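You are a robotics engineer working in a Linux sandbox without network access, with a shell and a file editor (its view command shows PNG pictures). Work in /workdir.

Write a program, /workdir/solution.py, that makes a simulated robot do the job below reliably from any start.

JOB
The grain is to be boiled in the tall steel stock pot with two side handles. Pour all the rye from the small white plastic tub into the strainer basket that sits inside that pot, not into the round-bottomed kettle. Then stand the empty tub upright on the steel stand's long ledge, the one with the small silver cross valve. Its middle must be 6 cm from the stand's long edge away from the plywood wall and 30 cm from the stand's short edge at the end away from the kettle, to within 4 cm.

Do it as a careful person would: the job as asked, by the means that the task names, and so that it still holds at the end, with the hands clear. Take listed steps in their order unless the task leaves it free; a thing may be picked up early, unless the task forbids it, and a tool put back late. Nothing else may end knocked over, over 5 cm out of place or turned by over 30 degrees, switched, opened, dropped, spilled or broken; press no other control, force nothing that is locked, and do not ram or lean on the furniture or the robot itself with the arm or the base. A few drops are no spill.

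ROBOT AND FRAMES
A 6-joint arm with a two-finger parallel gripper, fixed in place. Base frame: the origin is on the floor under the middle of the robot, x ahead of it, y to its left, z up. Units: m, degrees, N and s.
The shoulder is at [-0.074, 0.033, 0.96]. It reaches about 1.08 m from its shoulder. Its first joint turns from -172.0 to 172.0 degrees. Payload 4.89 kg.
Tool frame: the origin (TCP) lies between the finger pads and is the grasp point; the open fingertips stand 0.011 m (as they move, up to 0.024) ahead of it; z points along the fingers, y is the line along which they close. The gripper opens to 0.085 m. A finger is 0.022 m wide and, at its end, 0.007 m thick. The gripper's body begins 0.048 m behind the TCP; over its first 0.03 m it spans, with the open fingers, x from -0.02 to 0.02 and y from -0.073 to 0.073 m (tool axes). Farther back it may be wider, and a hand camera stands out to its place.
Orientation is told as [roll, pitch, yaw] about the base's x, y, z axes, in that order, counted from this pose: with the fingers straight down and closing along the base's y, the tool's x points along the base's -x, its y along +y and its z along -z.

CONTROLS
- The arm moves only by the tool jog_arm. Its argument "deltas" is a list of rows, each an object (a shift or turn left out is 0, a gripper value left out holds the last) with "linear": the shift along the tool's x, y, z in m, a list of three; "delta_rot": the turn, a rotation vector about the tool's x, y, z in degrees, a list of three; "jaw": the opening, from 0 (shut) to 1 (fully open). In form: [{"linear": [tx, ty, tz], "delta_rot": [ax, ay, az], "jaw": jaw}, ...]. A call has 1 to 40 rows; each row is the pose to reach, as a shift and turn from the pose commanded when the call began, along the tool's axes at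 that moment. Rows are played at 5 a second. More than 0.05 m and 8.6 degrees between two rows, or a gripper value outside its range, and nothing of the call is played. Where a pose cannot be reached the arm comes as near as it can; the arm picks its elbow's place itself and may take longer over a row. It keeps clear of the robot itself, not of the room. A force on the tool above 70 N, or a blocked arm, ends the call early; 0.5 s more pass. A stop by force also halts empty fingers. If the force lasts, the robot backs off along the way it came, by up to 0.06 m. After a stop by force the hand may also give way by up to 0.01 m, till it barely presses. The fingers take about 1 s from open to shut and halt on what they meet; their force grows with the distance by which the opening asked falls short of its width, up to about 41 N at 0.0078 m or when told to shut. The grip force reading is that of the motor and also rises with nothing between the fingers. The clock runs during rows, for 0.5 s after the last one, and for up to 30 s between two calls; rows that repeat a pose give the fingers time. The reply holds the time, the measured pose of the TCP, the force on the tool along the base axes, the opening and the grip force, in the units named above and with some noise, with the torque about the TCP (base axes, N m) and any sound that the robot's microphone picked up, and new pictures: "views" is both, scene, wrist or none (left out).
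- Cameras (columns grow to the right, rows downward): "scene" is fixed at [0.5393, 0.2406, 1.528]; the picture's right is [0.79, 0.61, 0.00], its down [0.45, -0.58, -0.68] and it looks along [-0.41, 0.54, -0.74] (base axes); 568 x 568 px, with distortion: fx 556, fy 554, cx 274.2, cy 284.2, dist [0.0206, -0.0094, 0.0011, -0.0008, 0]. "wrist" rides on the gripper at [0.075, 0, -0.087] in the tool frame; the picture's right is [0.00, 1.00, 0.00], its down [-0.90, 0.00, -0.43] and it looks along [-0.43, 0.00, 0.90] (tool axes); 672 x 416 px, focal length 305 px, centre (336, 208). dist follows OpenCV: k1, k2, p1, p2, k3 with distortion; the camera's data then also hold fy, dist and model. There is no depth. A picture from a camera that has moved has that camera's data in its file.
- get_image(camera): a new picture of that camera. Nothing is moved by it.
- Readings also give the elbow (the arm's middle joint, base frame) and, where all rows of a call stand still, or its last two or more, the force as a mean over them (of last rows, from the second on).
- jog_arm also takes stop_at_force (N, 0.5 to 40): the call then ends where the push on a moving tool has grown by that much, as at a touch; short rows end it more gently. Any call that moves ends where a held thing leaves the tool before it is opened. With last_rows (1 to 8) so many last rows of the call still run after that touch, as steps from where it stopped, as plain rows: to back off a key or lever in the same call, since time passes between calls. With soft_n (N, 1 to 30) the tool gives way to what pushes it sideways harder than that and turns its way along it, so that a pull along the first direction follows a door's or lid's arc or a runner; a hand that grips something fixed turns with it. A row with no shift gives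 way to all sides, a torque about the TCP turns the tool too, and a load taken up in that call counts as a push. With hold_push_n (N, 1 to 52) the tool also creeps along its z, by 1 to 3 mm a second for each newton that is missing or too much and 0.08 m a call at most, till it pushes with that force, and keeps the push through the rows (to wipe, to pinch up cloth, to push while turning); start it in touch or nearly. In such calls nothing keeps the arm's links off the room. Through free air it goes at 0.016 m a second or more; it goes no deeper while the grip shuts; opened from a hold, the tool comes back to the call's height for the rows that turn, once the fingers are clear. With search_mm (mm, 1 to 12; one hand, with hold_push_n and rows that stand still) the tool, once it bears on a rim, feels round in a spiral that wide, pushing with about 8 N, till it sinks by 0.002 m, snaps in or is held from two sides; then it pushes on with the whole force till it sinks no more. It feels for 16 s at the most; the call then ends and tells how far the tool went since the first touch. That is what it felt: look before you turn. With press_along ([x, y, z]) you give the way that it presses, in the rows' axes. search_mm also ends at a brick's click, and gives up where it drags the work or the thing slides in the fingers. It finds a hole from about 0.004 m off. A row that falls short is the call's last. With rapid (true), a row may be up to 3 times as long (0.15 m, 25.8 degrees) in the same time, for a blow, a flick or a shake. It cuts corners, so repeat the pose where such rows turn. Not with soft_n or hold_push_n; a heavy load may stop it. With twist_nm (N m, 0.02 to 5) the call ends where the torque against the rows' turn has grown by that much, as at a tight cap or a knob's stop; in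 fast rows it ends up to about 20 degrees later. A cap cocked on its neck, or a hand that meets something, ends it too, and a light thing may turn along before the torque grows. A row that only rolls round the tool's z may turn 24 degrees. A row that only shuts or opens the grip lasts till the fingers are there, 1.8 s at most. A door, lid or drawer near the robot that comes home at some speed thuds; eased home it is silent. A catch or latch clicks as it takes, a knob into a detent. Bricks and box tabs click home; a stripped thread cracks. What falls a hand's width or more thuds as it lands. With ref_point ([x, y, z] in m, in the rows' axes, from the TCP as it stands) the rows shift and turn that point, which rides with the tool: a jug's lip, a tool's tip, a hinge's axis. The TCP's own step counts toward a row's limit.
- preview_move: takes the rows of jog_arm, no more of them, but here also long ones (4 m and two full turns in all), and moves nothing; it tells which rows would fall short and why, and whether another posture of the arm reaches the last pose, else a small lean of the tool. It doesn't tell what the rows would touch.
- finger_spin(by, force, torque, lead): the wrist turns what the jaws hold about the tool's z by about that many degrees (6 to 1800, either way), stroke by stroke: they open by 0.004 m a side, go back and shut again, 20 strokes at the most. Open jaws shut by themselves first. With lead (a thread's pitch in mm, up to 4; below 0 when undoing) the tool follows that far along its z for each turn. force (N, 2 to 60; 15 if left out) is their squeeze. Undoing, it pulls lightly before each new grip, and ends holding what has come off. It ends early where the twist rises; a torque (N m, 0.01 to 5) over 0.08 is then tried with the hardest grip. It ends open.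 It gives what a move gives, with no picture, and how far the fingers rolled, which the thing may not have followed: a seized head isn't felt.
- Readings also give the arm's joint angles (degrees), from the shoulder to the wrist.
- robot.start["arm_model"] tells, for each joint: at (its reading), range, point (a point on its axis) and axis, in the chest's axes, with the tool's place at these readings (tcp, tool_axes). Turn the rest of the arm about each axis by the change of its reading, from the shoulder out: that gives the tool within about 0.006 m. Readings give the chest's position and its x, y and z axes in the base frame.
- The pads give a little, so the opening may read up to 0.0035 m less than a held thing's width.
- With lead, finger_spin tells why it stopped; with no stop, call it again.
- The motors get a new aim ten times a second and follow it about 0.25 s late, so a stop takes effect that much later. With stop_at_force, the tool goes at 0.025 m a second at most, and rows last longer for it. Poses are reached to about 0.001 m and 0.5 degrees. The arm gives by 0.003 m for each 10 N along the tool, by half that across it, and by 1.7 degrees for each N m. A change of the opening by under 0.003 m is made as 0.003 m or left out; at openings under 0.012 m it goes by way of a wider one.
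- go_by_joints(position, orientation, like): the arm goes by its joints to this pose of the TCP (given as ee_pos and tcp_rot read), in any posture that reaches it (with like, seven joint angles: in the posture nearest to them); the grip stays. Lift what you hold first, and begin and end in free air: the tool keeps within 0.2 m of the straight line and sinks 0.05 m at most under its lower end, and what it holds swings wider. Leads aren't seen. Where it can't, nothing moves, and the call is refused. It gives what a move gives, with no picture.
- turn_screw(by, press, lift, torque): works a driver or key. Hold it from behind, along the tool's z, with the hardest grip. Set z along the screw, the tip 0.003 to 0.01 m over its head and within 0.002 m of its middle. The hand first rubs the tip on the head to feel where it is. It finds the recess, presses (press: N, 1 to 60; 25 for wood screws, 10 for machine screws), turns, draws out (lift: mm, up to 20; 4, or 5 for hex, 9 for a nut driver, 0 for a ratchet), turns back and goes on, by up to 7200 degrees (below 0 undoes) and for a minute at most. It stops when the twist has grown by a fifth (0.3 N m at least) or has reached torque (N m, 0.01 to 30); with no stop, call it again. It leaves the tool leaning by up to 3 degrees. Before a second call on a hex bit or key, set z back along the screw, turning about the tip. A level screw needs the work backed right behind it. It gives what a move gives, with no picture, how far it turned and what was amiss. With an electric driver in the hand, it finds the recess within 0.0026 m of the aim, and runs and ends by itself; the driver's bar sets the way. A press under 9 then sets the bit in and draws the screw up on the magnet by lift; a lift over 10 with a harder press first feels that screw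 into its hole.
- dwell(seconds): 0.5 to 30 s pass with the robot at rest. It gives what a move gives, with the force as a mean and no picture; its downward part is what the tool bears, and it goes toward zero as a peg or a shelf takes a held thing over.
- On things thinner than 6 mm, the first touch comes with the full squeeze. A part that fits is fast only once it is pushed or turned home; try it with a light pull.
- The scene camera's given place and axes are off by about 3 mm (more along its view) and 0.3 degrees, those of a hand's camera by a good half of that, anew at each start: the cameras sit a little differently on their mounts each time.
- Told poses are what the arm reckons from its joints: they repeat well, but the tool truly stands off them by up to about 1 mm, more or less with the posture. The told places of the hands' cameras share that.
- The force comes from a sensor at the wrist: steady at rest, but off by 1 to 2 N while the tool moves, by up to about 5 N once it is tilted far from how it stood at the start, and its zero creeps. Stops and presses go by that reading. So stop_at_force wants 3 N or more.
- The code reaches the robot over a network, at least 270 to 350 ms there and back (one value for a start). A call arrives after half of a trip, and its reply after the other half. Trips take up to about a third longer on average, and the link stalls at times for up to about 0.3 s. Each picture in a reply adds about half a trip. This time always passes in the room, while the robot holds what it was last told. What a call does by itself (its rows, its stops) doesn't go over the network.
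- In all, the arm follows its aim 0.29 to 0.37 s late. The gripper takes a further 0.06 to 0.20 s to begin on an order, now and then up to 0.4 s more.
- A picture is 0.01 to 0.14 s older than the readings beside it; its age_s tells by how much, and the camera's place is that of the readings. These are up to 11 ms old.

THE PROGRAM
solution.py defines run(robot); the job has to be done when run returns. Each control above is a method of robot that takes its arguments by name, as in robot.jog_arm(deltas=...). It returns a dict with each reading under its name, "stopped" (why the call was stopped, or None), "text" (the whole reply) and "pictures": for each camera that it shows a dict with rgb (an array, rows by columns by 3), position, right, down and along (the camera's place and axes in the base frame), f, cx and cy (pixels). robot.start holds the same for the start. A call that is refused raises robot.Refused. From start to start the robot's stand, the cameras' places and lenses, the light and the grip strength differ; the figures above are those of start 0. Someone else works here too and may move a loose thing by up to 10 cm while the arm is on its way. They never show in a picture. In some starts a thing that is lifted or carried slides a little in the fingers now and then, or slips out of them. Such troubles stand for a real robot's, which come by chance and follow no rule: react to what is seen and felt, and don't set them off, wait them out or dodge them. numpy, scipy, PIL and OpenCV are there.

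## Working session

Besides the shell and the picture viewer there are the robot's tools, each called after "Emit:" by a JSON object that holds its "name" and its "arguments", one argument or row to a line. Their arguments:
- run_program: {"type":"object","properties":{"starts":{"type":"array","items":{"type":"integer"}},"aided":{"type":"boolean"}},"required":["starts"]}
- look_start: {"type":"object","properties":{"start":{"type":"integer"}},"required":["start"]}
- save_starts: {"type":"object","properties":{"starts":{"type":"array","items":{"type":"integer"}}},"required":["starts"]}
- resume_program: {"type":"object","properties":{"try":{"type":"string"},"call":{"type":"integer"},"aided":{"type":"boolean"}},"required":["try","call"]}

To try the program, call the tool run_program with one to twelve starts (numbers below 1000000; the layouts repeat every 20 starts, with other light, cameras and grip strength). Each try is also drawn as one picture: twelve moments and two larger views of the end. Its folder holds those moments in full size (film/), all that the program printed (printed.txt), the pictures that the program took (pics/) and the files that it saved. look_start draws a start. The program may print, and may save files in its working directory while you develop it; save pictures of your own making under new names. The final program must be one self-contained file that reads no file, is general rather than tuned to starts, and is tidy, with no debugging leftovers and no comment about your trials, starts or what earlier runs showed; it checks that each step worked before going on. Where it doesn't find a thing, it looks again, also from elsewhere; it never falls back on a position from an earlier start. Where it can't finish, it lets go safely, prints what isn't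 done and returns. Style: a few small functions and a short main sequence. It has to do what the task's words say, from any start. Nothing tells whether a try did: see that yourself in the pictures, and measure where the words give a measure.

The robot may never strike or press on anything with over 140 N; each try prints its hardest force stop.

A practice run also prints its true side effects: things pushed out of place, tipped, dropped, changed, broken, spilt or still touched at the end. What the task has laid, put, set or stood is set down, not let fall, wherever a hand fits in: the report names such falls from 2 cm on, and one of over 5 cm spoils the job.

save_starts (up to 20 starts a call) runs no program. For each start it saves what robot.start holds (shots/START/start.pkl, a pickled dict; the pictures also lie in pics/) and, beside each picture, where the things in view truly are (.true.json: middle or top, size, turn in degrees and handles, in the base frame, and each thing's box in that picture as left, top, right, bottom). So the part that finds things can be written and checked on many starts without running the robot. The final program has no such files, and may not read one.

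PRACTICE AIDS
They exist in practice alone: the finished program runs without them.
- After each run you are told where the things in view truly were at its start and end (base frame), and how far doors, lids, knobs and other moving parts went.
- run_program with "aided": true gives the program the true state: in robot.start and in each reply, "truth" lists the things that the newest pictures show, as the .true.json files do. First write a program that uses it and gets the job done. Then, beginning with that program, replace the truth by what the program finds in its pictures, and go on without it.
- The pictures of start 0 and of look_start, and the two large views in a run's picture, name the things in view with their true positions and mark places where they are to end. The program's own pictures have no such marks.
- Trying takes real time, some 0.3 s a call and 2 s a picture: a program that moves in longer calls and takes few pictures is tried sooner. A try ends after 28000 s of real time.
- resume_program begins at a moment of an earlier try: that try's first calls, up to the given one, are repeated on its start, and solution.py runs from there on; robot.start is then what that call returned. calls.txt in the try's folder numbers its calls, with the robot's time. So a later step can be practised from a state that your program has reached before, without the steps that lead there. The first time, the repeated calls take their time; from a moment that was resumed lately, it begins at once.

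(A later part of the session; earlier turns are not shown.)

```bash
mkdir -p /workdir/dev; cd /workdir/dev; cat > common.py <<'E'
import pickle, json, numpy as np, cv2
from PIL import Image
np.set_printoptions(precision=4,suppress=True,linewidth=200)
def load(i):
    d=pickle.load(open(f'/workdir/shots/{i}/start.pkl','rb'))
    t={}
    for c in ('scene','wrist'):
        for x in json.load(open(f'/workdir/shots/{i}/pics/000_{c}.true.json'))['things']: t[x['name']]=x
    return d,t
def project(p,P):
    d=np.asarray(P,float)-p['position']
    z=d@np.asarray(p['along']); x=d@np.asarray(p['right'])/z; y=d@np.asarray(p['down'])/z
    if 'dist' in p:
        k1,k2,p1,p2,k3=p['dist']; r=x*x+y*y; g=1+r*(k1+r*(k2+r*k3))
        x,y=x*g+2*p1*x*y+p2*(r+2*x*x), y*g+p1*(r+2*y*y)+2*p2*x*y
    return np.stack([p['f']*x+p['cx'],p.get('fy',p['f'])*y+p['cy']],-1)
def ray(p,uv):
    K=np.array([[p['f'],0,p['cx']],[0,p.get('fy',p['f']),p['cy']],[0,0,1]])
    n=cv2.undistortPoints(np.array([[uv]],float),K,np.array(p.get('dist',[0,0,0,0,0]),float))[0,0]
    d=n[0]*np.array(p['right'])+n[1]*np.array(p['down'])+np.array(p['along'])
    return d/np.linalg.norm(d)
def tri(obs):
    A=np.zeros((3,3));b=np.zeros(3)
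    for p,uv in obs:
        d=ray(p,uv);M=np.eye(3)-np.outer(d,d);A+=M;b+=M@p['position']
    return np.linalg.solve(A,b)
U=np.array([1,1,0])/2**.5;V=np.array([-1,1,0])/2**.5;Z=np.array([0,0,1.])
def corner(t):
    c=np.array(t['rye tub']['centre']); c=c+np.array([-.118,-.122,0]); c[2]=0
    return c-.3*U-.06*V
def rect(p,o,z,u0,u1,v0,v1,res):
    uu,vv=np.meshgrid(np.arange(u0,u1,res),np.arange(v1,v0,-res))
    P=o+uu[...,None]*U+vv[...,None]*V+z*Z
    q=project(p,P).astype(np.float32)
    return cv2.remap(p['rgb'],q[...,0],q[...,1],cv2.INTER_CUBIC)
E
python3 -c "
from common import *
ims=[]
for i in (6,12,9,0):
    d,t=load(i); o=corner(t)
    im=rect(d['pictures']['scene'],o,.452,-.1,.9,-.1,.6,.00125).copy()
    for u in np.arange(0,.9,.1): 
        x=int(round((u+.1)/.00125)); cv2.line(im,(x,0),(x,559),(0,255,0),1) if abs(u)<1e-6 else cv2.line(im,(x,470),(x,490),(0,255,0),1)
    for v in np.arange(0,.6,.1):
        y=int(round((.6-v)/.00125)); cv2.line(im,(0,y),(799 if v==0 else 90,y),(0,255,0),1)
    ims.append(im)
Image.fromarray(np.vstack([np.hstack(ims[:2]),np.hstack(ims[2:])])).save('/tmp/a.png')
for i in range(20,40):
    d,t=load(i); print(i,t['rye tub']['centre'],t['rye tub']['size'],t['big strainer basket']['centre'],d['ee_pos'],d['pictures']['scene']['position'],list(t)[2:])
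"
```

```text
20 [0.386, 0.773, 0.512] [0.084, 0.082, 0.12] [0.02, 0.818, 0.552] [-0.1272, 0.4211, 1.1508] [0.9138 0.4628 1.4081] []
21 [0.457, 0.702, 0.512] [0.084, 0.082, 0.12] [0.091, 0.747, 0.552] [-0.093, 0.5978, 1.0754] [0.383  0.8995 1.7825] ['kettle stand ledge', 'basket bail']
22 [0.422, 0.738, 0.512] [0.084, 0.082, 0.12] [0.056, 0.783, 0.552] [-0.1031, 0.4558, 1.0894] [0.5415 0.2606 1.6371] []
23 [0.387, 0.773, 0.512] [0.084, 0.082, 0.12] [0.021, 0.818, 0.552] [0.1417, 0.5573, 1.0863] [0.4933 0.8948 1.7396] ['kettle stand ledge']
24 [0.457, 0.702, 0.512] [0.084, 0.082, 0.12] [0.091, 0.747, 0.552] [0.3283, 0.4175, 1.0701] [1.0756 0.6525 1.8538] []
25 [0.422, 0.738, 0.512] [0.084, 0.082, 0.12] [0.056, 0.783, 0.552] [0.1272, 0.5909, 1.0636] [0.7618 0.9235 1.6145] ['kettle stand ledge', 'basket bail']
26 [0.386, 0.773, 0.512] [0.084, 0.082, 0.12] [0.02, 0.818, 0.552] [0.4469, 0.4227, 1.1483] [0.9091 0.4663 1.4392] []
27 [0.457, 0.702, 0.512] [0.084, 0.082, 0.12] [0.091, 0.747, 0.552] [0.2533, 0.5763, 1.085] [0.8358 0.7157 1.6003] ['kettle stand ledge']
28 [0.422, 0.738, 0.512] [0.084, 0.082, 0.12] [0.056, 0.783, 0.552] [-0.1784, 0.5119, 1.1214] [0.7985 0.4761 1.5761] []
29 [0.387, 0.773, 0.512] [0.084, 0.082, 0.12] [0.021, 0.818, 0.552] [0.3028, 0.5525, 1.0858] [0.8452 0.8327 1.5318] []
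30 [0.457, 0.702, 0.512] [0.084, 0.082, 0.12] [0.091, 0.747, 0.552] [0.3502, 0.3093, 1.1434] [0.8372 0.2025 1.4209] []
31 [0.422, 0.738, 0.512] [0.084, 0.082, 0.12] [0.056, 0.783, 0.552] [-0.04, 0.5843, 1.0695] [0.9798 0.4938 1.8648] ['basket bail']
32 [0.387, 0.773, 0.512] [0.084, 0.082, 0.12] [0.021, 0.818, 0.552] [-0.1072, 0.4379, 1.0931] [1.012  0.6989 1.8653] []
33 [0.457, 0.702, 0.512] [0.084, 0.082, 0.12] [0.091, 0.747, 0.552] [0.4406, 0.3609, 1.0779] [1.3458 0.5118 2.1446] []
34 [0.422, 0.738, 0.512] [0.084, 0.082, 0.12] [0.056, 0.783, 0.552] [0.2573, 0.4983, 1.1235] [0.8972 0.5879 1.4904] []
35 [0.422, 0.738, 0.512] [0.084, 0.082, 0.12] [0.056, 0.783, 0.552] [0.3873, 0.2825, 1.1085] [0.8782 0.7308 1.5807] []
36 [0.422, 0.738, 0.512] [0.084, 0.082, 0.12] [0.056, 0.783, 0.552] [0.548, 0.2192, 1.0759] [1.0054 0.8617 1.5178] ['kettle stand ledge']
37 [0.422, 0.738, 0.512] [0.084, 0.082, 0.12] [0.056, 0.783, 0.552] [0.5016, 0.3047, 1.1005] [0.8735 0.6443 1.588 ] []
38 [0.422, 0.738, 0.512] [0.084, 0.082, 0.12] [0.056, 0.783, 0.552] [0.2348, 0.4503, 1.1488] [0.8877 0.8894 1.5168] []
39 [0.422, 0.738, 0.512] [0.084, 0.082, 0.12] [0.056, 0.783, 0.552] [-0.1575, 0.538, 1.057] [0.7863 0.7035 1.6217] ['kettle stand ledge', 'basket bail']
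```

View /tmp/a.png

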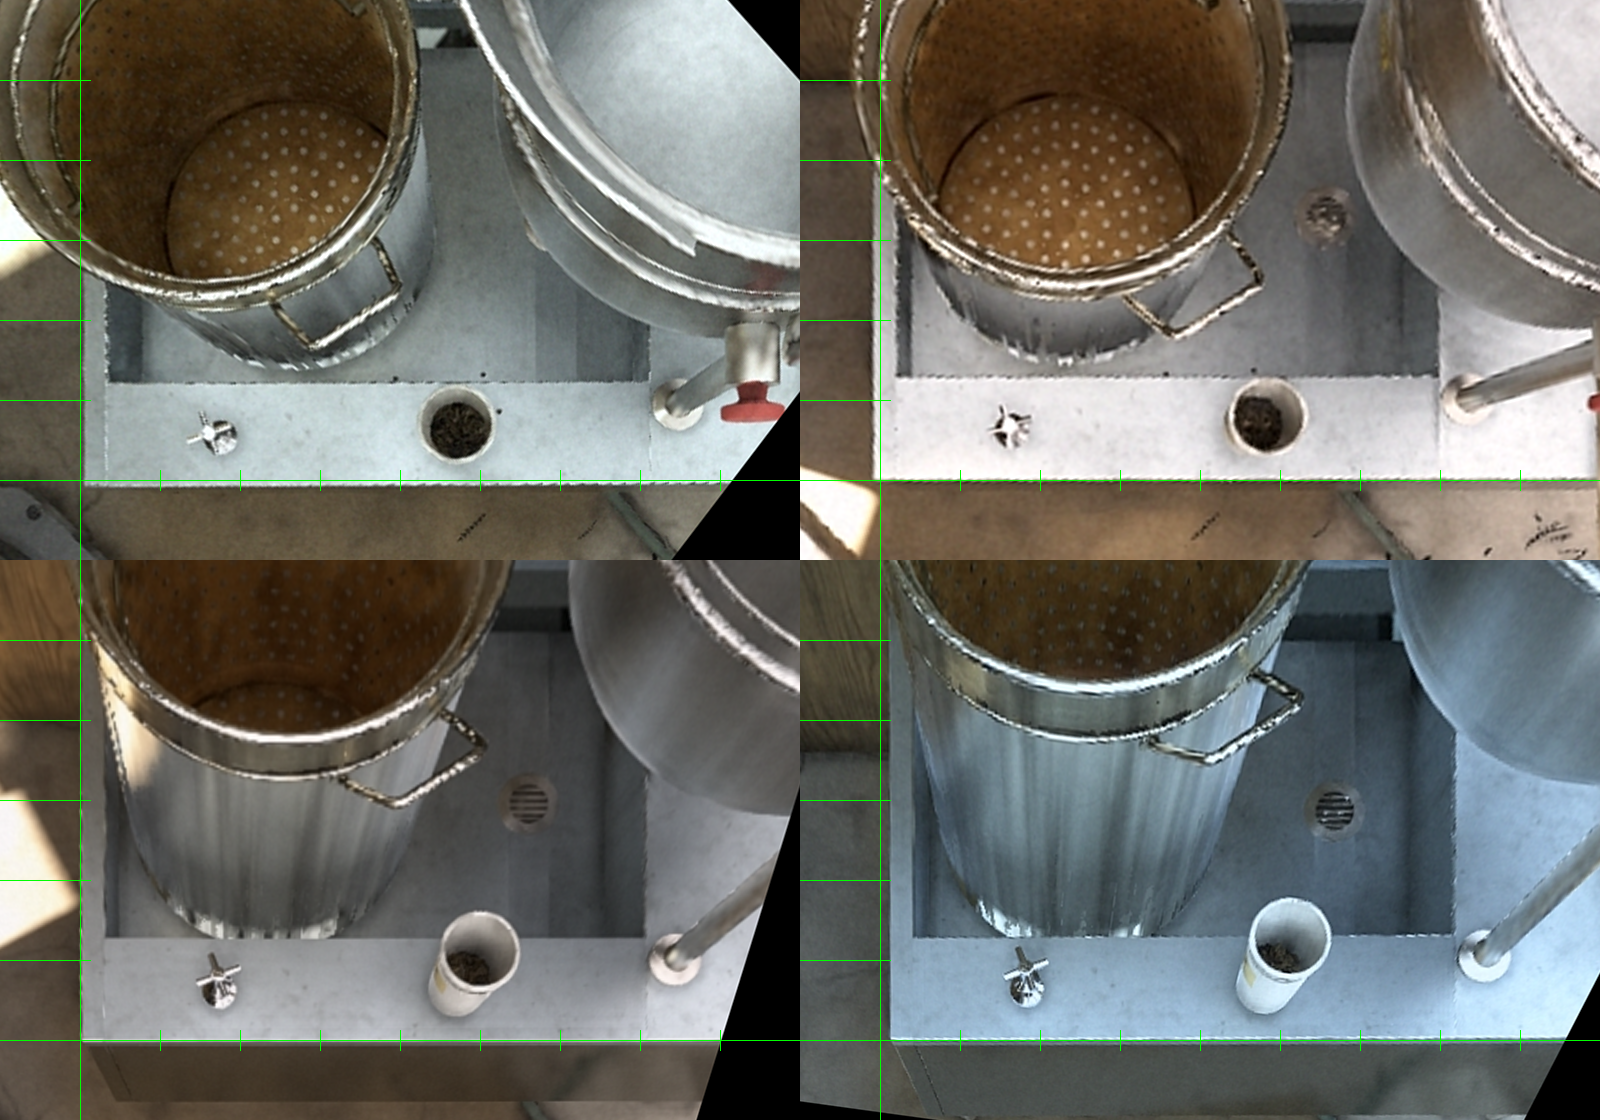

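```bash
cd /workdir/dev; cat > kin.py <<'E'
from common import *
from scipy.spatial.transform import Rotation as Rot
from scipy.optimize import least_squares
d0,_=load(0); M=d0['arm_model']; CH=np.array([0,0,.96])
IDX=[0,1,3,4,5,6]
def fk(q,pts=False):
    R=np.eye(3);t=np.zeros(3);P=[]
    for k,i in enumerate(IDX):
        a=np.array(M['axis'][i]);a/=np.linalg.norm(a);p=np.array(M['point'][i])
        P.append(R@p+t+CH)
        r=Rot.from_rotvec(a*np.radians(q[k]-M['at'][i])).as_matrix()
        t=t+R@(p-r@p);R=R@r
    T=R@np.array(M['tcp'])+t+CH; A=R@np.array(M['tool_axes']).T
    return (T,A,P) if pts else (T,A)
def ik(p,R,q0):
    def f(q):
        T,A=fk(q);return np.r_[(T-p),.3*Rot.from_matrix(A@R.T).as_rotvec()]
    s=least_squares(f,q0);return s.x,np.linalg.norm(s.fun)
def side(az,al):
    az,al=np.radians([az,al]);z=np.array([np.cos(az)*np.cos(al),np.sin(az)*np.cos(al),-np.sin(al)])
    y=np.array([np.sin(az),-np.cos(az),0]);return np.c_[np.cross(y,z),y,z]
def follow(q,p1,R1,n=15):
    p0,R0=fk(q);rv=Rot.from_matrix(R1@R0.T).as_rotvec();e=0
    for s in np.linspace(0,1,n+1)[1:]:
        q,r=ik(p0+s*(p1-p0),Rot.from_rotvec(rv*s).as_matrix()@R0,q);e=max(e,r)
    return q,e
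E
cat > t1.py <<'E'
from kin import *
np.set_printoptions(precision=2)
for st in (0,1):
  d,t=load(st); tub=np.array(t['rye tub']['centre']); pot=np.array(t['big strainer basket']['centre']); o=corner(t)
  for az in (75,90,105):
    q=np.array(d['joint angles'])[IDX]
    print('start',st,'az',az)
    R=side(az,12)
    def go(name,p,R):
        global q
        q,e=follow(q,np.array(p,float),R); P=fk(q,True)[2]
        print('  %-8s'%name,q.round(0),'%.4f'%e,' wrist uvz',[np.array([(x-o)@U,(x-o)@V,x[2]]) for x in P[2:]])
    go('look',o+.3*U-.1*V+1.0*Z,side(az,70))
    go('pre',tub-.12*R[:,2]+.1*Z,side(az,30))
    go('pre',tub-.10*R[:,2]+.01*Z,R)
    go('grasp',tub+.01*Z,R)
    go('lift',tub+.42*Z,R)
    go('over',[pot[0],pot[1],.93],R)
    for a in (-65,-130):
        go('pour',[pot[0],pot[1],.93],R@Rot.from_rotvec([0,0,np.radians(a)]).as_matrix())
    go('over',[pot[0],pot[1],.93],R)
    go('goal',o+.3*U+.06*V+.52*Z,R)
E
python3 t1.py
```

```text
start 0 az 75
  look     [ 43.  12. 105. 134.  79. 149.] 0.0000  wrist uvz [array([-0.22, -0.25,  1.38]), array([ 0.13, -0.26,  1.2 ]), array([ 0.13, -0.14,  1.2 ]), array([ 0.26, -0.12,  1.13])]
  pre      [ 47.  76.  99. 232.  66. 165.] 0.0000  wrist uvz [array([ 0.1 , -0.23,  1.06]), array([ 0.14, -0.23,  0.67]), array([ 0.13, -0.1 ,  0.67]), array([ 0.26, -0.06,  0.71])]
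  pre      [ 47. 100.  72. 249.  62. 174.] 0.0000  wrist uvz [array([ 0.11, -0.23,  0.88]), array([ 0.16, -0.23,  0.5 ]), array([ 0.16, -0.11,  0.5 ]), array([ 0.26, -0.06,  0.57])]
  grasp    [ 51. 108.  48. 232.  67. 175.] 0.0000  wrist uvz [array([ 0.09, -0.2 ,  0.83]), array([ 0.26, -0.18,  0.47]), array([ 0.24, -0.06,  0.47]), array([ 0.35, -0.01,  0.55])]
  lift     [ 51.  54.  91. 222.  67. 175.] 0.0000  wrist uvz [array([ 0.03, -0.21,  1.21]), array([ 0.26, -0.18,  0.88]), array([ 0.24, -0.06,  0.88]), array([ 0.35, -0.01,  0.96])]
  over     [ 87.  54.  92. 224. 101. 182.] 0.0000  wrist uvz [array([-0.06, -0.02,  1.21]), array([0.11, 0.13, 0.88]), array([0.02, 0.22, 0.88]), array([0.12, 0.28, 0.96])]
  pour     [ 87.  54.  92. 224. 101. 117.] 0.0000  wrist uvz [array([-0.06, -0.02,  1.21]), array([0.11, 0.13, 0.88]), array([0.02, 0.22, 0.88]), array([0.12, 0.28, 0.96])]
  pour     [ 87.  54.  92. 224. 101.  52.] 0.0000  wrist uvz [array([-0.06, -0.02,  1.21]), array([0.11, 0.13, 0.88]), array([0.02, 0.22, 0.88]), array([0.12, 0.28, 0.96])]
  over     [ 87.  54.  92. 224. 101. 182.] 0.0000  wrist uvz [array([-0.06, -0.02,  1.21]), array([0.11, 0.13, 0.88]), array([0.02, 0.22, 0.88]), array([0.12, 0.28, 0.96])]
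  goal     [ 53. 103.  78. 259.  69. 175.] 0.0000  wrist uvz [array([ 0.1 , -0.19,  0.86]), array([ 0.09, -0.19,  0.47]), array([ 0.07, -0.06,  0.47]), array([ 0.18, -0.01,  0.55])]
start 0 az 90
  look     [ 41.  12. 103. 129.  75. 133.] 0.0000  wrist uvz [array([-0.22, -0.25,  1.38]), array([ 0.14, -0.28,  1.2 ]), array([ 0.14, -0.15,  1.2 ]), array([ 0.27, -0.13,  1.13])]
  pre      [ 40.  75.  96. 219.  48. 149.] 0.0000  wrist uvz [array([ 0.1 , -0.28,  1.07]), array([ 0.16, -0.29,  0.68]), array([ 0.17, -0.16,  0.68]), array([ 0.3 , -0.11,  0.71])]
  pre      [ 39. 101.  68. 239.  41. 166.] 0.0000  wrist uvz [array([ 0.11, -0.29,  0.88]), array([ 0.19, -0.3 ,  0.5 ]), array([ 0.2 , -0.17,  0.5 ]), array([ 0.3 , -0.1 ,  0.57])]
  grasp    [ 46. 109.  43. 226.  47. 169.] 0.0000  wrist uvz [array([ 0.09, -0.24,  0.82]), array([ 0.28, -0.23,  0.48]), array([ 0.27, -0.11,  0.48]), array([ 0.37, -0.04,  0.55])]
  lift     [ 46.  56.  88. 217.  47. 169.] 0.0000  wrist uvz [array([ 0.04, -0.24,  1.2 ]), array([ 0.28, -0.23,  0.89]), array([ 0.27, -0.11,  0.89]), array([ 0.37, -0.04,  0.96])]
  over     [ 81.  53.  95. 226.  81. 178.] 0.0000  wrist uvz [array([-0.04, -0.05,  1.22]), array([0.13, 0.07, 0.88]), array([0.06, 0.17, 0.88]), array([0.14, 0.26, 0.96])]
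  pour     [ 81.  53.  95. 226.  81. 113.] 0.0000  wrist uvz [array([-0.04, -0.05,  1.22]), array([0.13, 0.07, 0.88]), array([0.06, 0.17, 0.88]), array([0.14, 0.26, 0.96])]
  pour     [ 81.  53.  95. 226.  81.  48.] 0.0000  wrist uvz [array([-0.04, -0.05,  1.22]), array([0.13, 0.07, 0.88]), array([0.06, 0.17, 0.88]), array([0.14, 0.26, 0.96])]
  over     [ 81.  53.  95. 226.  81. 178.] 0.0000  wrist uvz [array([-0.04, -0.05,  1.22]), array([0.13, 0.07, 0.88]), array([0.06, 0.17, 0.88]), array([0.14, 0.26, 0.96])]
  goal     [ 46. 103.  77. 253.  48. 169.] 0.0000  wrist uvz [array([ 0.11, -0.24,  0.87]), array([ 0.11, -0.24,  0.47]), array([ 0.1 , -0.11,  0.47]), array([ 0.2 , -0.04,  0.55])]
start 0 az 105
  look     [ 40.  14. 101. 123.  72. 116.] 0.0000  wrist uvz [array([-0.21, -0.26,  1.37]), array([ 0.15, -0.29,  1.21]), array([ 0.16, -0.16,  1.21]), array([ 0.28, -0.14,  1.13])]
  pre      [ 35.  73.  91. 195.  36. 127.] 0.0000  wrist uvz [array([ 0.09, -0.31,  1.08]), array([ 0.2 , -0.33,  0.71]), array([ 0.22, -0.21,  0.71]), array([ 0.35, -0.15,  0.71])]
  pre      [ 35. 101.  60. 219.  23. 150.] 0.0000  wrist uvz [array([ 0.1 , -0.32,  0.88]), array([ 0.23, -0.34,  0.51]), array([ 0.25, -0.22,  0.51]), array([ 0.35, -0.14,  0.57])]
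  grasp    [ 43. 111.  35. 212.  30. 159.] 0.0000  wrist uvz [array([ 0.09, -0.26,  0.81]), array([ 0.31, -0.27,  0.48]), array([ 0.31, -0.14,  0.48]), array([ 0.4 , -0.06,  0.55])]
  lift     [ 43.  57.  82. 205.  30. 159.] 0.0000  wrist uvz [array([ 0.05, -0.26,  1.19]), array([ 0.31, -0.27,  0.89]), array([ 0.31, -0.14,  0.89]), array([ 0.4 , -0.06,  0.96])]
  over     [ 75.  53.  94. 224.  60. 173.] 0.0000  wrist uvz [array([-0.02, -0.08,  1.21]), array([0.17, 0.03, 0.88]), array([0.1 , 0.14, 0.88]), array([0.17, 0.23, 0.96])]
  pour     [ 75.  53.  94. 224.  60. 108.] 0.0000  wrist uvz [array([-0.02, -0.08,  1.21]), array([0.17, 0.03, 0.88]), array([0.1 , 0.14, 0.88]), array([0.17, 0.23, 0.96])]
  pour     [ 75.  53.  94. 224.  60.  43.] 0.0000  wrist uvz [array([-0.02, -0.08,  1.21]), array([0.17, 0.03, 0.88]), array([0.1 , 0.14, 0.88]), array([0.17, 0.23, 0.96])]
  over     [ 75.  53.  94. 224.  60. 173.] 0.0000  wrist uvz [array([-0.02, -0.08,  1.21]), array([0.17, 0.03, 0.88]), array([0.1 , 0.14, 0.88]), array([0.17, 0.23, 0.96])]
  goal     [ 42. 102.  74. 241.  29. 158.] 0.0000  wrist uvz [array([ 0.11, -0.27,  0.87]), array([ 0.13, -0.27,  0.48]), array([ 0.14, -0.14,  0.48]), array([ 0.23, -0.06,  0.55])]
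start 1 az 75
  look     [ 32.  10. 107. 132.  76. 139.] 0.0000  wrist uvz [array([-0.24, -0.16,  1.38]), array([ 0.11, -0.24,  1.2 ]), array([ 0.13, -0.12,  1.2 ]), array([ 0.26, -0.12,  1.13])]
  pre      [ 35.  75. 104. 232.  56. 158.] 0.0000  wrist uvz [array([ 0.1 , -0.21,  1.07]), array([ 0.11, -0.22,  0.68]), array([ 0.13, -0.09,  0.68]), array([ 0.26, -0.06,  0.71])]
  pre      [ 35. 100.  77. 251.  51. 170.] 0.0000  wrist uvz [array([ 0.11, -0.22,  0.89]), array([ 0.13, -0.22,  0.5 ]), array([ 0.15, -0.1 ,  0.5 ]), array([ 0.26, -0.06,  0.57])]
  grasp    [ 41. 106.  55. 236.  57. 172.] 0.0000  wrist uvz [array([ 0.1 , -0.17,  0.85]), array([ 0.23, -0.18,  0.48]), array([ 0.24, -0.05,  0.48]), array([ 0.35, -0.01,  0.55])]
  lift     [ 41.  52.  96. 224.  57. 172.] 0.0000  wrist uvz [array([ 0.03, -0.17,  1.22]), array([ 0.23, -0.18,  0.89]), array([ 0.24, -0.05,  0.89]), array([ 0.35, -0.01,  0.96])]
  over     [ 78.  49. 107. 234.  93. 181.] 0.0000  wrist uvz [array([-0.04,  0.03,  1.24]), array([0.09, 0.12, 0.88]), array([0.02, 0.22, 0.88]), array([0.12, 0.28, 0.96])]
  pour     [ 78.  49. 107. 234.  93. 116.] 0.0000  wrist uvz [array([-0.04,  0.03,  1.24]), array([0.09, 0.12, 0.88]), array([0.02, 0.22, 0.88]), array([0.12, 0.28, 0.96])]
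  pour     [ 78.  49. 107. 234.  93.  51.] 0.0000  wrist uvz [array([-0.04,  0.03,  1.24]), array([0.09, 0.12, 0.88]), array([0.02, 0.22, 0.88]), array([0.12, 0.28, 0.96])]
  over     [ 78.  49. 107. 234.  93. 181.] 0.0000  wrist uvz [array([-0.04,  0.03,  1.24]), array([0.09, 0.12, 0.88]), array([0.02, 0.22, 0.88]), array([0.12, 0.28, 0.96])]
  goal     [ 39. 103.  84. 262.  55. 171.] 0.0000  wrist uvz [array([ 0.11, -0.19,  0.86]), array([ 0.06, -0.18,  0.47]), array([ 0.07, -0.06,  0.47]), array([ 0.18, -0.01,  0.55])]
start 1 az 90
  look     [ 30.  11. 105. 126.  73. 122.] 0.0000  wrist uvz [array([-0.23, -0.17,  1.38]), array([ 0.11, -0.26,  1.21]), array([ 0.15, -0.13,  1.21]), array([ 0.27, -0.13,  1.13])]
  pre      [ 29.  73. 100. 213.  41. 138.] 0.0000  wrist uvz [array([ 0.09, -0.26,  1.08]), array([ 0.13, -0.27,  0.69]), array([ 0.17, -0.15,  0.69]), array([ 0.3 , -0.11,  0.71])]
  pre      [ 28. 100.  71. 236.  31. 159.] 0.0000  wrist uvz [array([ 0.1 , -0.27,  0.89]), array([ 0.16, -0.28,  0.5 ]), array([ 0.19, -0.16,  0.5 ]), array([ 0.3 , -0.1 ,  0.57])]
  grasp    [ 37. 107.  50. 227.  39. 164.] 0.0000  wrist uvz [array([ 0.1 , -0.2 ,  0.84]), array([ 0.25, -0.23,  0.48]), array([ 0.27, -0.1 ,  0.48]), array([ 0.37, -0.04,  0.55])]
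  lift     [ 37.  54.  92. 216.  39. 164.] 0.0000  wrist uvz [array([ 0.03, -0.19,  1.21]), array([ 0.25, -0.23,  0.89]), array([ 0.27, -0.1 ,  0.89]), array([ 0.37, -0.04,  0.96])]
  over     [ 71.  48. 109. 234.  72. 176.] 0.0000  wrist uvz [array([-0.03, -0.01,  1.24]), array([0.11, 0.06, 0.88]), array([0.06, 0.18, 0.88]), array([0.14, 0.26, 0.96])]
  pour     [ 71.  48. 109. 234.  72. 111.] 0.0000  wrist uvz [array([-0.03, -0.01,  1.24]), array([0.11, 0.06, 0.88]), array([0.06, 0.18, 0.88]), array([0.14, 0.26, 0.96])]
  pour     [ 71.  48. 109. 234.  72.  46.] 0.0000  wrist uvz [array([-0.03, -0.01,  1.24]), array([0.11, 0.06, 0.88]), array([0.06, 0.18, 0.88]), array([0.14, 0.26, 0.96])]
  over     [ 71.  48. 109. 234.  72. 176.] 0.0000  wrist uvz [array([-0.03, -0.01,  1.24]), array([0.11, 0.06, 0.88]), array([0.06, 0.18, 0.88]), array([0.14, 0.26, 0.96])]
  goal     [ 33. 102.  82. 253.  35. 162.] 0.0000  wrist uvz [array([ 0.1 , -0.23,  0.87]), array([ 0.07, -0.22,  0.48]), array([ 0.1 , -0.1 ,  0.48]), array([ 0.2 , -0.04,  0.55])]
start 1 az 105
  look     [ 29.  12. 101. 119.  71. 105.] 0.0000  wrist uvz [array([-0.22, -0.17,  1.38]), array([ 0.13, -0.27,  1.22]), array([ 0.16, -0.14,  1.22]), array([ 0.28, -0.14,  1.13])]
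  pre      [ 26.  70.  94. 183.  32. 112.] 0.0000  wrist uvz [array([ 0.07, -0.28,  1.1 ]), array([ 0.18, -0.31,  0.73]), array([ 0.22, -0.19,  0.73]), array([ 0.35, -0.15,  0.71])]
  pre      [ 25.  97.  68. 205.  16. 132.] 0.0000  wrist uvz [array([ 0.09, -0.29,  0.91]), array([ 0.19, -0.32,  0.53]), array([ 0.23, -0.2 ,  0.53]), array([ 0.35, -0.14,  0.57])]
  grasp    [ 34. 107.  45. 209.  23. 149.] 0.0000  wrist uvz [array([ 0.09, -0.22,  0.83]), array([ 0.27, -0.26,  0.49]), array([ 0.3 , -0.13,  0.49]), array([ 0.4 , -0.06,  0.55])]
  lift     [ 34.  55.  87. 199.  23. 149.] 0.0000  wrist uvz [array([ 0.03, -0.21,  1.21]), array([ 0.27, -0.26,  0.9 ]), array([ 0.3 , -0.13,  0.9 ]), array([ 0.4 , -0.06,  0.96])]
  over     [ 65.  49. 107. 230.  51. 170.] 0.0000  wrist uvz [array([-0.01, -0.04,  1.24]), array([0.14, 0.02, 0.88]), array([0.1 , 0.14, 0.88]), array([0.17, 0.23, 0.96])]
  pour     [ 65.  49. 107. 230.  51. 105.] 0.0000  wrist uvz [array([-0.01, -0.04,  1.24]), array([0.14, 0.02, 0.88]), array([0.1 , 0.14, 0.88]), array([0.17, 0.23, 0.96])]
  pour     [ 65.  49. 107. 230.  51.  40.] 0.0000  wrist uvz [array([-0.01, -0.04,  1.24]), array([0.14, 0.02, 0.88]), array([0.1 , 0.14, 0.88]), array([0.17, 0.23, 0.96])]
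  over     [ 65.  49. 107. 230.  51. 170.] 0.0000  wrist uvz [array([-0.01, -0.04,  1.24]), array([0.14, 0.02, 0.88]), array([0.1 , 0.14, 0.88]), array([0.17, 0.23, 0.96])]
  goal     [ 30. 100.  81. 232.  19. 142.] 0.0000  wrist uvz [array([ 0.1 , -0.25,  0.88]), array([ 0.09, -0.25,  0.49]), array([ 0.12, -0.13,  0.49]), array([ 0.23, -0.06,  0.55])]
```

```bash
cd /workdir; cat > dev/motion.py <<'E'
import numpy as np, cv2, pickle
from scipy.spatial.transform import Rotation as Rot
np.set_printoptions(precision=4,suppress=True,linewidth=200)
UP=np.array([0,0,1.]); HOME=np.diag([-1.,1,-1])
def pose(r): return np.array(r['ee_pos'],float), Rot.from_euler('xyz',r['tcp_rot'],degrees=True).as_matrix()@HOME
def rpy(R): return [float(a) for a in Rot.from_matrix(R@HOME).as_euler('xyz',degrees=True)]
def side(az,al,roll=0):
    az,al=np.radians([az,al]);z=np.array([np.cos(az)*np.cos(al),np.sin(az)*np.cos(al),-np.sin(al)])
    y=np.array([np.sin(az),-np.cos(az),0]);return np.c_[np.cross(y,z),y,z]@Rot.from_euler('z',roll,degrees=True).as_matrix()
class Arm:
    def __init__(s,robot): s.robot=robot; s.r=robot.start; s.log=[]
    def note(s,name):
        r=s.r; print(name,'t',r['clock'],r['ee_pos'],r['tcp_rot'],'F',r['ft_force'],'T',r['ft_torque'],'gap',r['finger_gap'],r['finger_force'],r['joint angles'],r['stopped'])
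        if r.get('pictures'): s.log.append((name,r))
    def move(s,name,p,R=None,step=.03,turn=6,jaw=None,hold=0,**kw):
        p0,R0=pose(s.r); R=R0 if R is None else R
        d=R0.T@(np.asarray(p)-p0); w=Rot.from_matrix(R0.T@R).as_rotvec(degrees=True)
        n=int(max(1,np.ceil(1.5*np.linalg.norm(d)/step),np.ceil(1.5*np.linalg.norm(w)/turn)))
        n=min(n,40-hold)
        t=np.arange(1,n+1)/n; t=np.r_[t*t*(3-2*t),np.ones(hold)]
        rows=[dict(linear=(d*a).tolist(),delta_rot=(w*a).tolist(),**({} if jaw is None else {'jaw':jaw})) for a in t]
        s.r=s.robot.jog_arm(deltas=rows,**kw); s.note(name); return s.r
    def save(s): pickle.dump(s.log,open('log.pkl','wb'))
E
cat dev/motion.py > solution.py; cat >> solution.py <<'E'
U=np.array([1,1,0])/2**.5;V=np.array([-1,1,0])/2**.5
def run(robot):
    a=Arm(robot); a.note('start')
    try: job(robot,a)
    finally: a.save()
def job(robot,a):
    T={t['name']:t for t in robot.start['truth']}
    tub=np.array(T['rye tub']['centre']); pot=np.array(T['big strainer basket']['centre'])
    o=tub+[-.118,-.122,0]-.3*U-.06*V; o[2]=0
    p=o+.25*U-.15*V+1.05*UP
    a.r=robot.go_by_joints(position=p.tolist(),orientation=rpy(side(100,35)),like=[40,0,0,110,0,-40,-30]); a.note('flip'); print(a.r['text'])
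    a.move('look1',p,side(100,35),views='both')
    a.move('look2',o+.25*U+.1*V+1.05*UP,side(100,35),views='both')
    a.move('look3',o+.25*U-.1*V+.8*UP,side(100,35),views='both')
    R=side(95,10)
    a.move('look4',tub-.15*R[:,2]+.12*UP,side(95,20),views='both')
    T={t['name']:t for t in a.r['truth']}; tub=np.array(T['rye tub']['centre']); print(tub)
    a.move('look5',tub-.16*R[:,2]-.0*UP,side(95,0),views='both')
    g=tub+.005*UP
    a.move('pre',g-.09*R[:,2],R,views='both')
    a.move('in',g,R,step=.015,views='both')
    for w in (.078,.075,.072,.069):
        a.move('close%g'%w,g,R,jaw=w/.085,hold=2)
    a.move('held',g,R,hold=3,views='both')
    a.move('lift',g+.03*UP,R,step=.01,hold=3,views='both')
    a.move('lift2',g+.42*UP,R,hold=3,views='both')
    q=np.array([pot[0],pot[1],.93])
    a.move('over',q,R,hold=3,views='both')
    for r in (60,90,110,140):
        a.move('pour%d'%r,q,side(95,10,r),turn=5,hold=3,views='both')
    a.move('back',q,R,turn=8.5,hold=3,views='both')
    goal=o+.3*U+.06*V+g[2]*UP
    a.move('above',goal+(q[2]-g[2])*UP-.05*V,R,views='both')
    a.move('low',goal+.02*UP,R,hold=3,views='both')
    a.move('down',goal-.01*UP,R,step=.005,stop_at_force=4,views='both')
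    p,_=pose(a.r)
    a.move('open',p,R,jaw=1,hold=3,views='both')
    a.move('out',p-.1*R[:,2],R,views='both')
    a.move('up',p-.15*R[:,2]+.2*UP,side(95,30),views='both')
    print(a.r['text'])
E
```

```text
(no output)
```

Emit:
{"name": "run_program", "arguments": {
  "starts": [0],
  "aided": true
}}

```text
start 0: the program ran to its end; ended at 94 s after 27 calls; force stops 0; side effects: none; picture: runs/004_start0/film.png
truly, at the start (base frame, m): rye tub middle [0.387, 0.773, 0.512], turned -45.0 degrees; big strainer basket middle [0.021, 0.818, 0.552], turned -45.0 degrees
truly, at the end (base frame, m): rye tub middle [0.269, 0.653, 0.512], turned -45.0 degrees; big strainer basket middle [0.021, 0.818, 0.552], turned -45.0 degrees; kettle stand ledge top [0.387, 0.773, 0.452], turned -45.0 degrees; small cross valve middle [0.18, 0.561, 0.508], turned to 0.0 degrees (shut 0.0, open 180.0)
truly, parts that move: small cross valve turns from 0 (shut) to 180 (open) degrees: 0 at the start, 0 to 0 on the way, 0 at the end; red steam valve turns from 0 (shut) to 180 (open) degrees: 0 at the start, 0 to 0 on the way, 0 at the end; tilting steam kettle turns from 0 (shut) to 95 (open) degrees: 0 at the start, 0 to 0 on the way, 0 at the end; basket bail turns from 0 (shut) to 180 (open) degrees: -0 at the start, -0 to -0 on the way, -0 at the end
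0211, 0.8181, 0.9302] [-0.3, 80.1, -85.3] F [1.1, 3.7, -3.8] T [0.25, -0.18, 0.25] gap 0.0764 29.0 [78.4, 38.0, 0.0, 87.0, 24.7, -73.7, -2.9] None
pour60 t 53.6 [0.0211, 0.8191, 0.9301] [-78.5, 29.6, -169.3] F [0.8, 3.7, -3.7] T [0.24, -0.24, 0.19] gap 0.0764 29.9 [78.5, 38.1, 0.0, 86.7, 24.5, -73.8, 57.0] None
pour90 t 57.5 [0.021, 0.8178, 0.9299] [-79.7, 0.0, -175.1] F [0.8, 4.0, -3.9] T [0.24, -0.22, 0.21] gap 0.0764 29.4 [78.5, 38.0, 0.0, 86.8, 24.1, -73.9, 87.0] None
pour110 t 60.6 [0.0209, 0.818, 0.9299] [-79.3, -19.7, -178.5] F [0.6, 3.5, -3.8] T [0.29, -0.21, 0.17] gap 0.0764 29.4 [78.4, 38.0, 0.0, 86.8, 24.3, -73.5, 107.0] None
pour140 t 64.6 [0.021, 0.818, 0.9301] [-75.0, -48.9, 173.4] F [0.9, 3.7, -2.7] T [0.25, -0.19, 0.21] gap 0.0764 25.2 [78.5, 38.0, 0.0, 87.0, 24.9, -74.0, 137.0] None
back t 71.5 [0.021, 0.818, 0.9298] [-2.1, 79.7, -86.9] F [0.4, 3.4, -2.6] T [0.24, -0.19, 0.14] gap 0.0764 25.4 [78.4, 38.1, 0.0, 86.7, 24.1, -73.4, -2.7] None
above t 76.4 [0.3037, 0.6142, 0.9305] [0.3, 80.0, -84.5] F [0.5, 4.2, -2.5] T [0.2, -0.2, 0.16] gap 0.0764 25.4 [38.0, 26.6, 0.0, 107.5, 26.0, -34.2, -15.1] None
low t 82.3 [0.2696, 0.6527, 0.5363] [0.6, 80.0, -84.7] F [0.5, 3.3, -2.8] T [0.28, -0.19, 0.16] gap 0.0764 25.9 [44.7, 76.3, 0.0, 93.7, 64.7, -41.0, -11.8] None
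down t 85.2 [0.2697, 0.6519, 0.5177] [0.6, 80.1, -84.7] F [0.5, 3.5, -1.3] T [0.28, -0.18, 0.17] gap 0.0764 25.5 [44.6, 78.8, 0.0, 91.9, 65.5, -40.9, -11.7] stopped in row 8: the force on the tool changed by as much as was asked; the commanded pose now lies on the row's line, as far along as the tool got
open t 87.3 [0.2698, 0.6518, 0.5177] [0.6, 80.1, -84.2] F [0.7, 3.6, -2.4] T [0.25, -0.19, 0.18] gap 0.0851 0.0 [44.4, 78.8, 0.0, 91.6, 65.0, -40.3, -12.0] None
out t 89.7 [0.2784, 0.5539, 0.5353] [0.8, 80.1, -84.0] F [0.7, 3.7, -2.8] T [0.32, -0.17, 0.18] gap 0.0851 0.0 [33.1, 76.0, 0.0, 104.6, 70.1, -29.6, -18.1] None
up t 93.2 [0.2831, 0.505, 0.7437] [-0.6, 59.8, -85.7] F [0.2, 2.7, -2.1] T [0.08, -0.14, 0.06] gap 0.0851 0.0 [30.3, 40.8, 0.0, 114.9, 12.1, -38.6, -46.4] None
clock: 93.2
ee_pos: [0.2831, 0.505, 0.7437]
tcp_rot: [-0.6, 59.8, -85.7]
ft_force: [0.2, 2.7, -2.1]
ft_torque: [0.08, -0.14, 0.06]
finger_gap: 0.0851
finger_force: 0.0
joint angles: [30.3, 40.8, 0.0, 114.9, 12.1, -38.6, -46.4]
elbow: [0.2961, 0.1459, 1.282]
joints allow a turn about the tool's z of: [220.0, -130.0]
chest position: [-0.0, -0.0, 0.9599]
chest axes: [[1.0, 0.0, 0.0], [0.0, 1.0, 0.0], [0.0, 0.0, 1.0]]
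```

```bash
cd /workdir/runs/004_start0; ls . pics film| tr '\n' ' '; head -40 printed.txt | cut -c1-220
```

```text
.: calls.txt film film.png log.pkl pics printed.txt solution.py  film: 00_0s.png 01_9s.png 02_17s.png 03_25s.png 04_33s.png 05_42s.png 06_54s.png 07_61s.png 08_71s.png 09_85s.png 10_90s.png 11_94s.png  pics: 000_scene.json 000_scene.png 000_wrist.json 000_wrist.png 002_scene.json 002_scene.png 002_wrist.json 002_wrist.png 003_scene.json 003_scene.png 003_wrist.json 003_wrist.png 004_scene.json 004_scene.png 004_wrist.json 004_wrist.png 005_scene.json 005_scene.png 005_wrist.json 005_wrist.png 006_scene.json 006_scene.png 006_wrist.json 006_wrist.png 007_scene.json 007_scene.png 007_wrist.json 007_wrist.png 008_scene.json 008_scene.png 008_wrist.json 008_wrist.png 014_scene.json 014_scene.png 014_wrist.json 014_wrist.png 015_scene.json 015_scene.png 015_wrist.json 015_wrist.png 016_scene.json 016_scene.png 016_wrist.json 016_wrist.png 017_scene.json 017_scene.png 017_wrist.json 017_wrist.png 018_scene.json 018_scene.png 018_wrist.json 018_wrist.png 019_scene.json 019_scene.png 019_wrist.json 019_wrist.png 020_scene.json 020_scene.png 020_wrist.json 020_wrist.png 021_scene.json 021_scene.png 021_wrist.json 021_wrist.png 022_scene.json 022_scene.png 022_wrist.json 022_wrist.png 023_scene.json 023_scene.png 023_wrist.json 023_wrist.png 024_scene.json 024_scene.png 024_wrist.json 024_wrist.png 025_scene.json 025_scene.png 025_wrist.json 025_wrist.png 026_scene.json 026_scene.png 026_wrist.json 026_wrist.png 027_scene.json 027_scene.png 027_wrist.json 027_wrist.png 028_scene.json 028_scene.png 028_wrist.json 028_wrist.png start t 0.0 [0.0548, 0.5458, 1.1369] [0.0, 0.0, 0.0] F [0.0, 0.0, 0.0] T [0.0, 0.0, 0.0] gap 0.0851 0.1 [76.3, 5.0, 0.0, 85.6, 90.7, 90.0, 76.4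] None
flip t 3.9 [0.3826, 0.4667, 1.0498] [0.3, 55.0, -79.6] F [0.3, 2.3, -1.4] T [-0.01, -0.11, 0.09] gap 0.0851 0.0 [19.9, 22.0, 0.0, 89.1, -55.0, -36.2, -73.3] None
clock: 3.9
ee_pos: [0.3826, 0.4667, 1.0498]
tcp_rot: [0.3, 55.0, -79.6]
ft_force: [0.3, 2.3, -1.4]
ft_torque: [-0.01, -0.11, 0.09]
finger_gap: 0.0851
finger_force: 0.0
joint angles: [19.9, 22.0, 0.0, 89.1, -55.0, -36.2, -73.3]
elbow: [0.208, 0.0609, 1.3541]
chest position: [-0.0, -0.0, 0.9599]
chest axes: [[1.0, -0.0001, 0.0], [0.0001, 1.0, 0.0], [0.0, 0.0, 1.0]]
look1 t 5.1 [0.3819, 0.4678, 1.0498] [-0.3, 54.9, -80.6] F [0.7, 2.4, -1.1] T [-0.03, -0.09, 0.14] gap 0.0851 0.1 [20.1, 21.9, 0.0, 89.1, -54.8, -36.4, -72.3] None
look2 t 9.1 [0.2043, 0.6431, 1.0506] [0.4, 55.0, -79.4] F [0.6, 2.4, -1.5] T [0.0, -0.09, 0.12] gap 0.0851 0.1 [52.0, 21.5, 0.0, 82.8, -32.0, -52.4, -32.9] None
look3 t 13.8 [0.3457, 0.5027, 0.7999] [-0.2, 55.1, -80.2] F [-0.1, 2.5, -1.6] T [-0.02, -0.15, 0.07] gap 0.0851 0.2 [26.2, 40.3, 0.0, 101.8, -16.2, -38.1, -63.0] None
look4 t 17.1 [0.3993, 0.6251, 0.6569] [-0.8, 70.2, -85.5] F [0.6, 3.1, -1.8] T [0.12, -0.16, 0.16] gap 0.0851 0.1 [33.4, 62.8, 0.0, 86.1, 21.6, -33.9, -32.0] None
[0.387 0.773 0.512]
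look5 t 19.7 [0.4008, 0.6157, 0.5403] [25.0, 89.6, -60.3] F [0.9, 4.2, -2.2] T [0.32, -0.23, 0.25] gap 0.0851 0.1 [31.1, 81.2, 0.0, 86.4, 76.9, -26.4, -0.8] None
pre t 21.8 [0.3946, 0.6851, 0.5334] [0.0, 80.1, -85.0] F [0.7, 3.0, -2.0] T [0.24, -0.2, 0.18] gap 0.0851 0.0 [37.9, 81.2, 0.0, 73.7, 47.0, -34.2, -14.9] None
in t 25.0 [0.3871, 0.773, 0.5163] [-0.4, 80.0, -85.3] F [1.0, 3.5, -2.2] T [0.23, -0.19, 0.23] gap 0.0851 0.1 [44.9, 88.0, 0.0, 56.7, 39.3, -40.8, -11.7] None
close0.078 t 26.9 [0.3872, 0.773, 0.5173] [-0.3, 80.0, -85.2] F [0.7, 3.3, -2.9] T [0.21, -0.2, 0.2] gap 0.0784 0.8 [44.9, 87.9, 0.0, 56.8, 39.3, -40.8, -11.7] None
close0.075 t 28.5 [0.3873, 0.7729, 0.5175] [-0.2, 80.0, -85.2] F [1.3, 3.2, -1.8] T [0.22, -0.15, 0.24] gap 0.0775 10.4 [44.8, 87.9, 0.0, 56.9, 39.4, -40.8, -11.7] None
close0.072 t 30.0 [0.3873, 0.7727, 0.5176] [-0.2, 80.1, -85.1] F [0.4, 2.6, 1.1] T [0.16, -0.15, 0.21] gap 0.0768 20.2 [44.8, 87.9, 0.0, 56.9, 39.4, -40.7, -11.7] None
close0.069 t 31.6 [0.3873, 0.7733, 0.5176] [-0.2, 80.2, -85.6] F [0.5, 1.4, 3.2] T [0.3, -0.17, 0.18] gap 0.0764 29.7 [45.0, 87.8, 0.0, 57.2, 40.1, -41.3, -11.3] None
held t 33.4 [0.3873, 0.7735, 0.5177] [0.6, 80.0, -84.3] F [1.5, 4.7, 2.9] T [0.27, -0.07, 0.15] gap 0.0764 29.7 [44.9, 87.9, 0.0, 56.7, 39.3, -40.8, -11.8] None
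lift t 36.4 [0.3861, 0.7728, 0.5443] [1.3, 79.8, -83.6] F [0.7, 3.3, -4.2] T [0.32, -0.19, 0.17] gap 0.0764 29.2 [44.9, 84.3, 0.0, 60.2, 38.8, -40.9, -12.2] None
lift2 t 42.3 [0.3882, 0.7733, 0.9373] [-0.3, 80.1, -85.3] F [0.6, 3.4, -4.0] T [0.29, -0.2, 0.17] gap 0.0764 28.8 [44.8, 45.7, 0.0, 72.0, 12.4, -40.8, -11.6] None
over t 48.0 [0.0211, 0.8181, 0.9302] [-0.3, 80.1, -85.3] F [1.1, 3.7, -3.8] T [0.25, -0.18, 0.25] gap 0.0764 29.0 [78.4, 38.0, 0.0, 87.0, 24.7, -73.7, -2.9] None
pour60 t 53.6 [0.0211, 0.8191, 0.9301] [-78.5, 29.6, -169.3] F [0.8, 3.7, -3.7] T [0.24, -0.24, 0.19] gap 0.0764 29.9 [78.5, 38.1, 0.0, 86.7, 24.5, -73.8, 57.0] None
pour90 t 57.5 [0.021, 0.8178, 0.9299] [-79.7, 0.0, -175.1] F [0.8, 4.0, -3.9] T [0.24, -0.22, 0.21] gap 0.0764 29.4 [78.5, 38.0, 0.0, 86.8, 24.1, -73.9, 87.0] None
pour110 t 60.6 [0.0209, 0.818, 0.9299] [-79.3, -19.7, -178.5] F [0.6, 3.5, -3.8] T [0.29, -0.21, 0.17] gap 0.0764 29.4 [78.4, 38.0, 0.0, 86.8, 24.3, -73.5, 107.0] None
pour140 t 64.6 [0.021, 0.818, 0.9301] [-75.0, -48.9, 173.4] F [0.9, 3.7, -2.7] T [0.25, -0.19, 0.21] gap 0.0764 25.2 [78.5, 38.0, 0.0, 87.0, 24.9, -74.0, 137.0] None
back t 71.5 [0.021, 0.818, 0.9298] [-2.1, 79.7, -86.9] F [0.4, 3.4, -2.6] T [0.24, -0.19, 0.14] gap 0.0764 25.4 [78.4, 38.1, 0.0, 86.7, 24.1, -73.4, -2.7] None
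above t 76.4 [0.3037, 0.6142, 0.9305] [0.3, 80.0, -84.5] F [0.5, 4.2, -2.5] T [0.2, -0.2, 0.16] gap 0.0764 25.4 [38.0, 26.6, 0.0, 107.5, 26.0, -34.2, -15.1] None
low t 82.3 [0.2696, 0.6527, 0.5363] [0.6, 80.0, -84.7] F [0.5, 3.3, -2.8] T [0.28, -0.19, 0.16] gap 0.0764 25.9 [44.7, 76.3, 0.0, 93.7, 64.7, -41.0, -11.8] None
down t 85.2 [0.2697, 0.6519, 0.5177] [0.6, 80.1, -84.7] F [0.5, 3.5, -1.3] T [0.28, -0.18, 0.17] gap 0.0764 25.5 [44.6, 78.8, 0.0, 91.9, 65.5, -40.9, -11.7] stopped in row 8: the force on the tool changed by as much as w
open t 87.3 [0.2698, 0.6518, 0.5177] [0.6, 80.1, -84.2] F [0.7, 3.6, -2.4] T [0.25, -0.19, 0.18] gap 0.0851 0.0 [44.4, 78.8, 0.0, 91.6, 65.0, -40.3, -12.0] None
out t 89.7 [0.2784, 0.5539, 0.5353] [0.8, 80.1, -84.0] F [0.7, 3.7, -2.8] T [0.32, -0.17, 0.18] gap 0.0851 0.0 [33.1, 76.0, 0.0, 104.6, 70.1, -29.6, -18.1] None
up t 93.2 [0.2831, 0.505, 0.7437] [-0.6, 59.8, -85.7] F [0.2, 2.7, -2.1] T [0.08, -0.14, 0.06] gap 0.0851 0.0 [30.3, 40.8, 0.0, 114.9, 12.1, -38.6, -46.4] None
```

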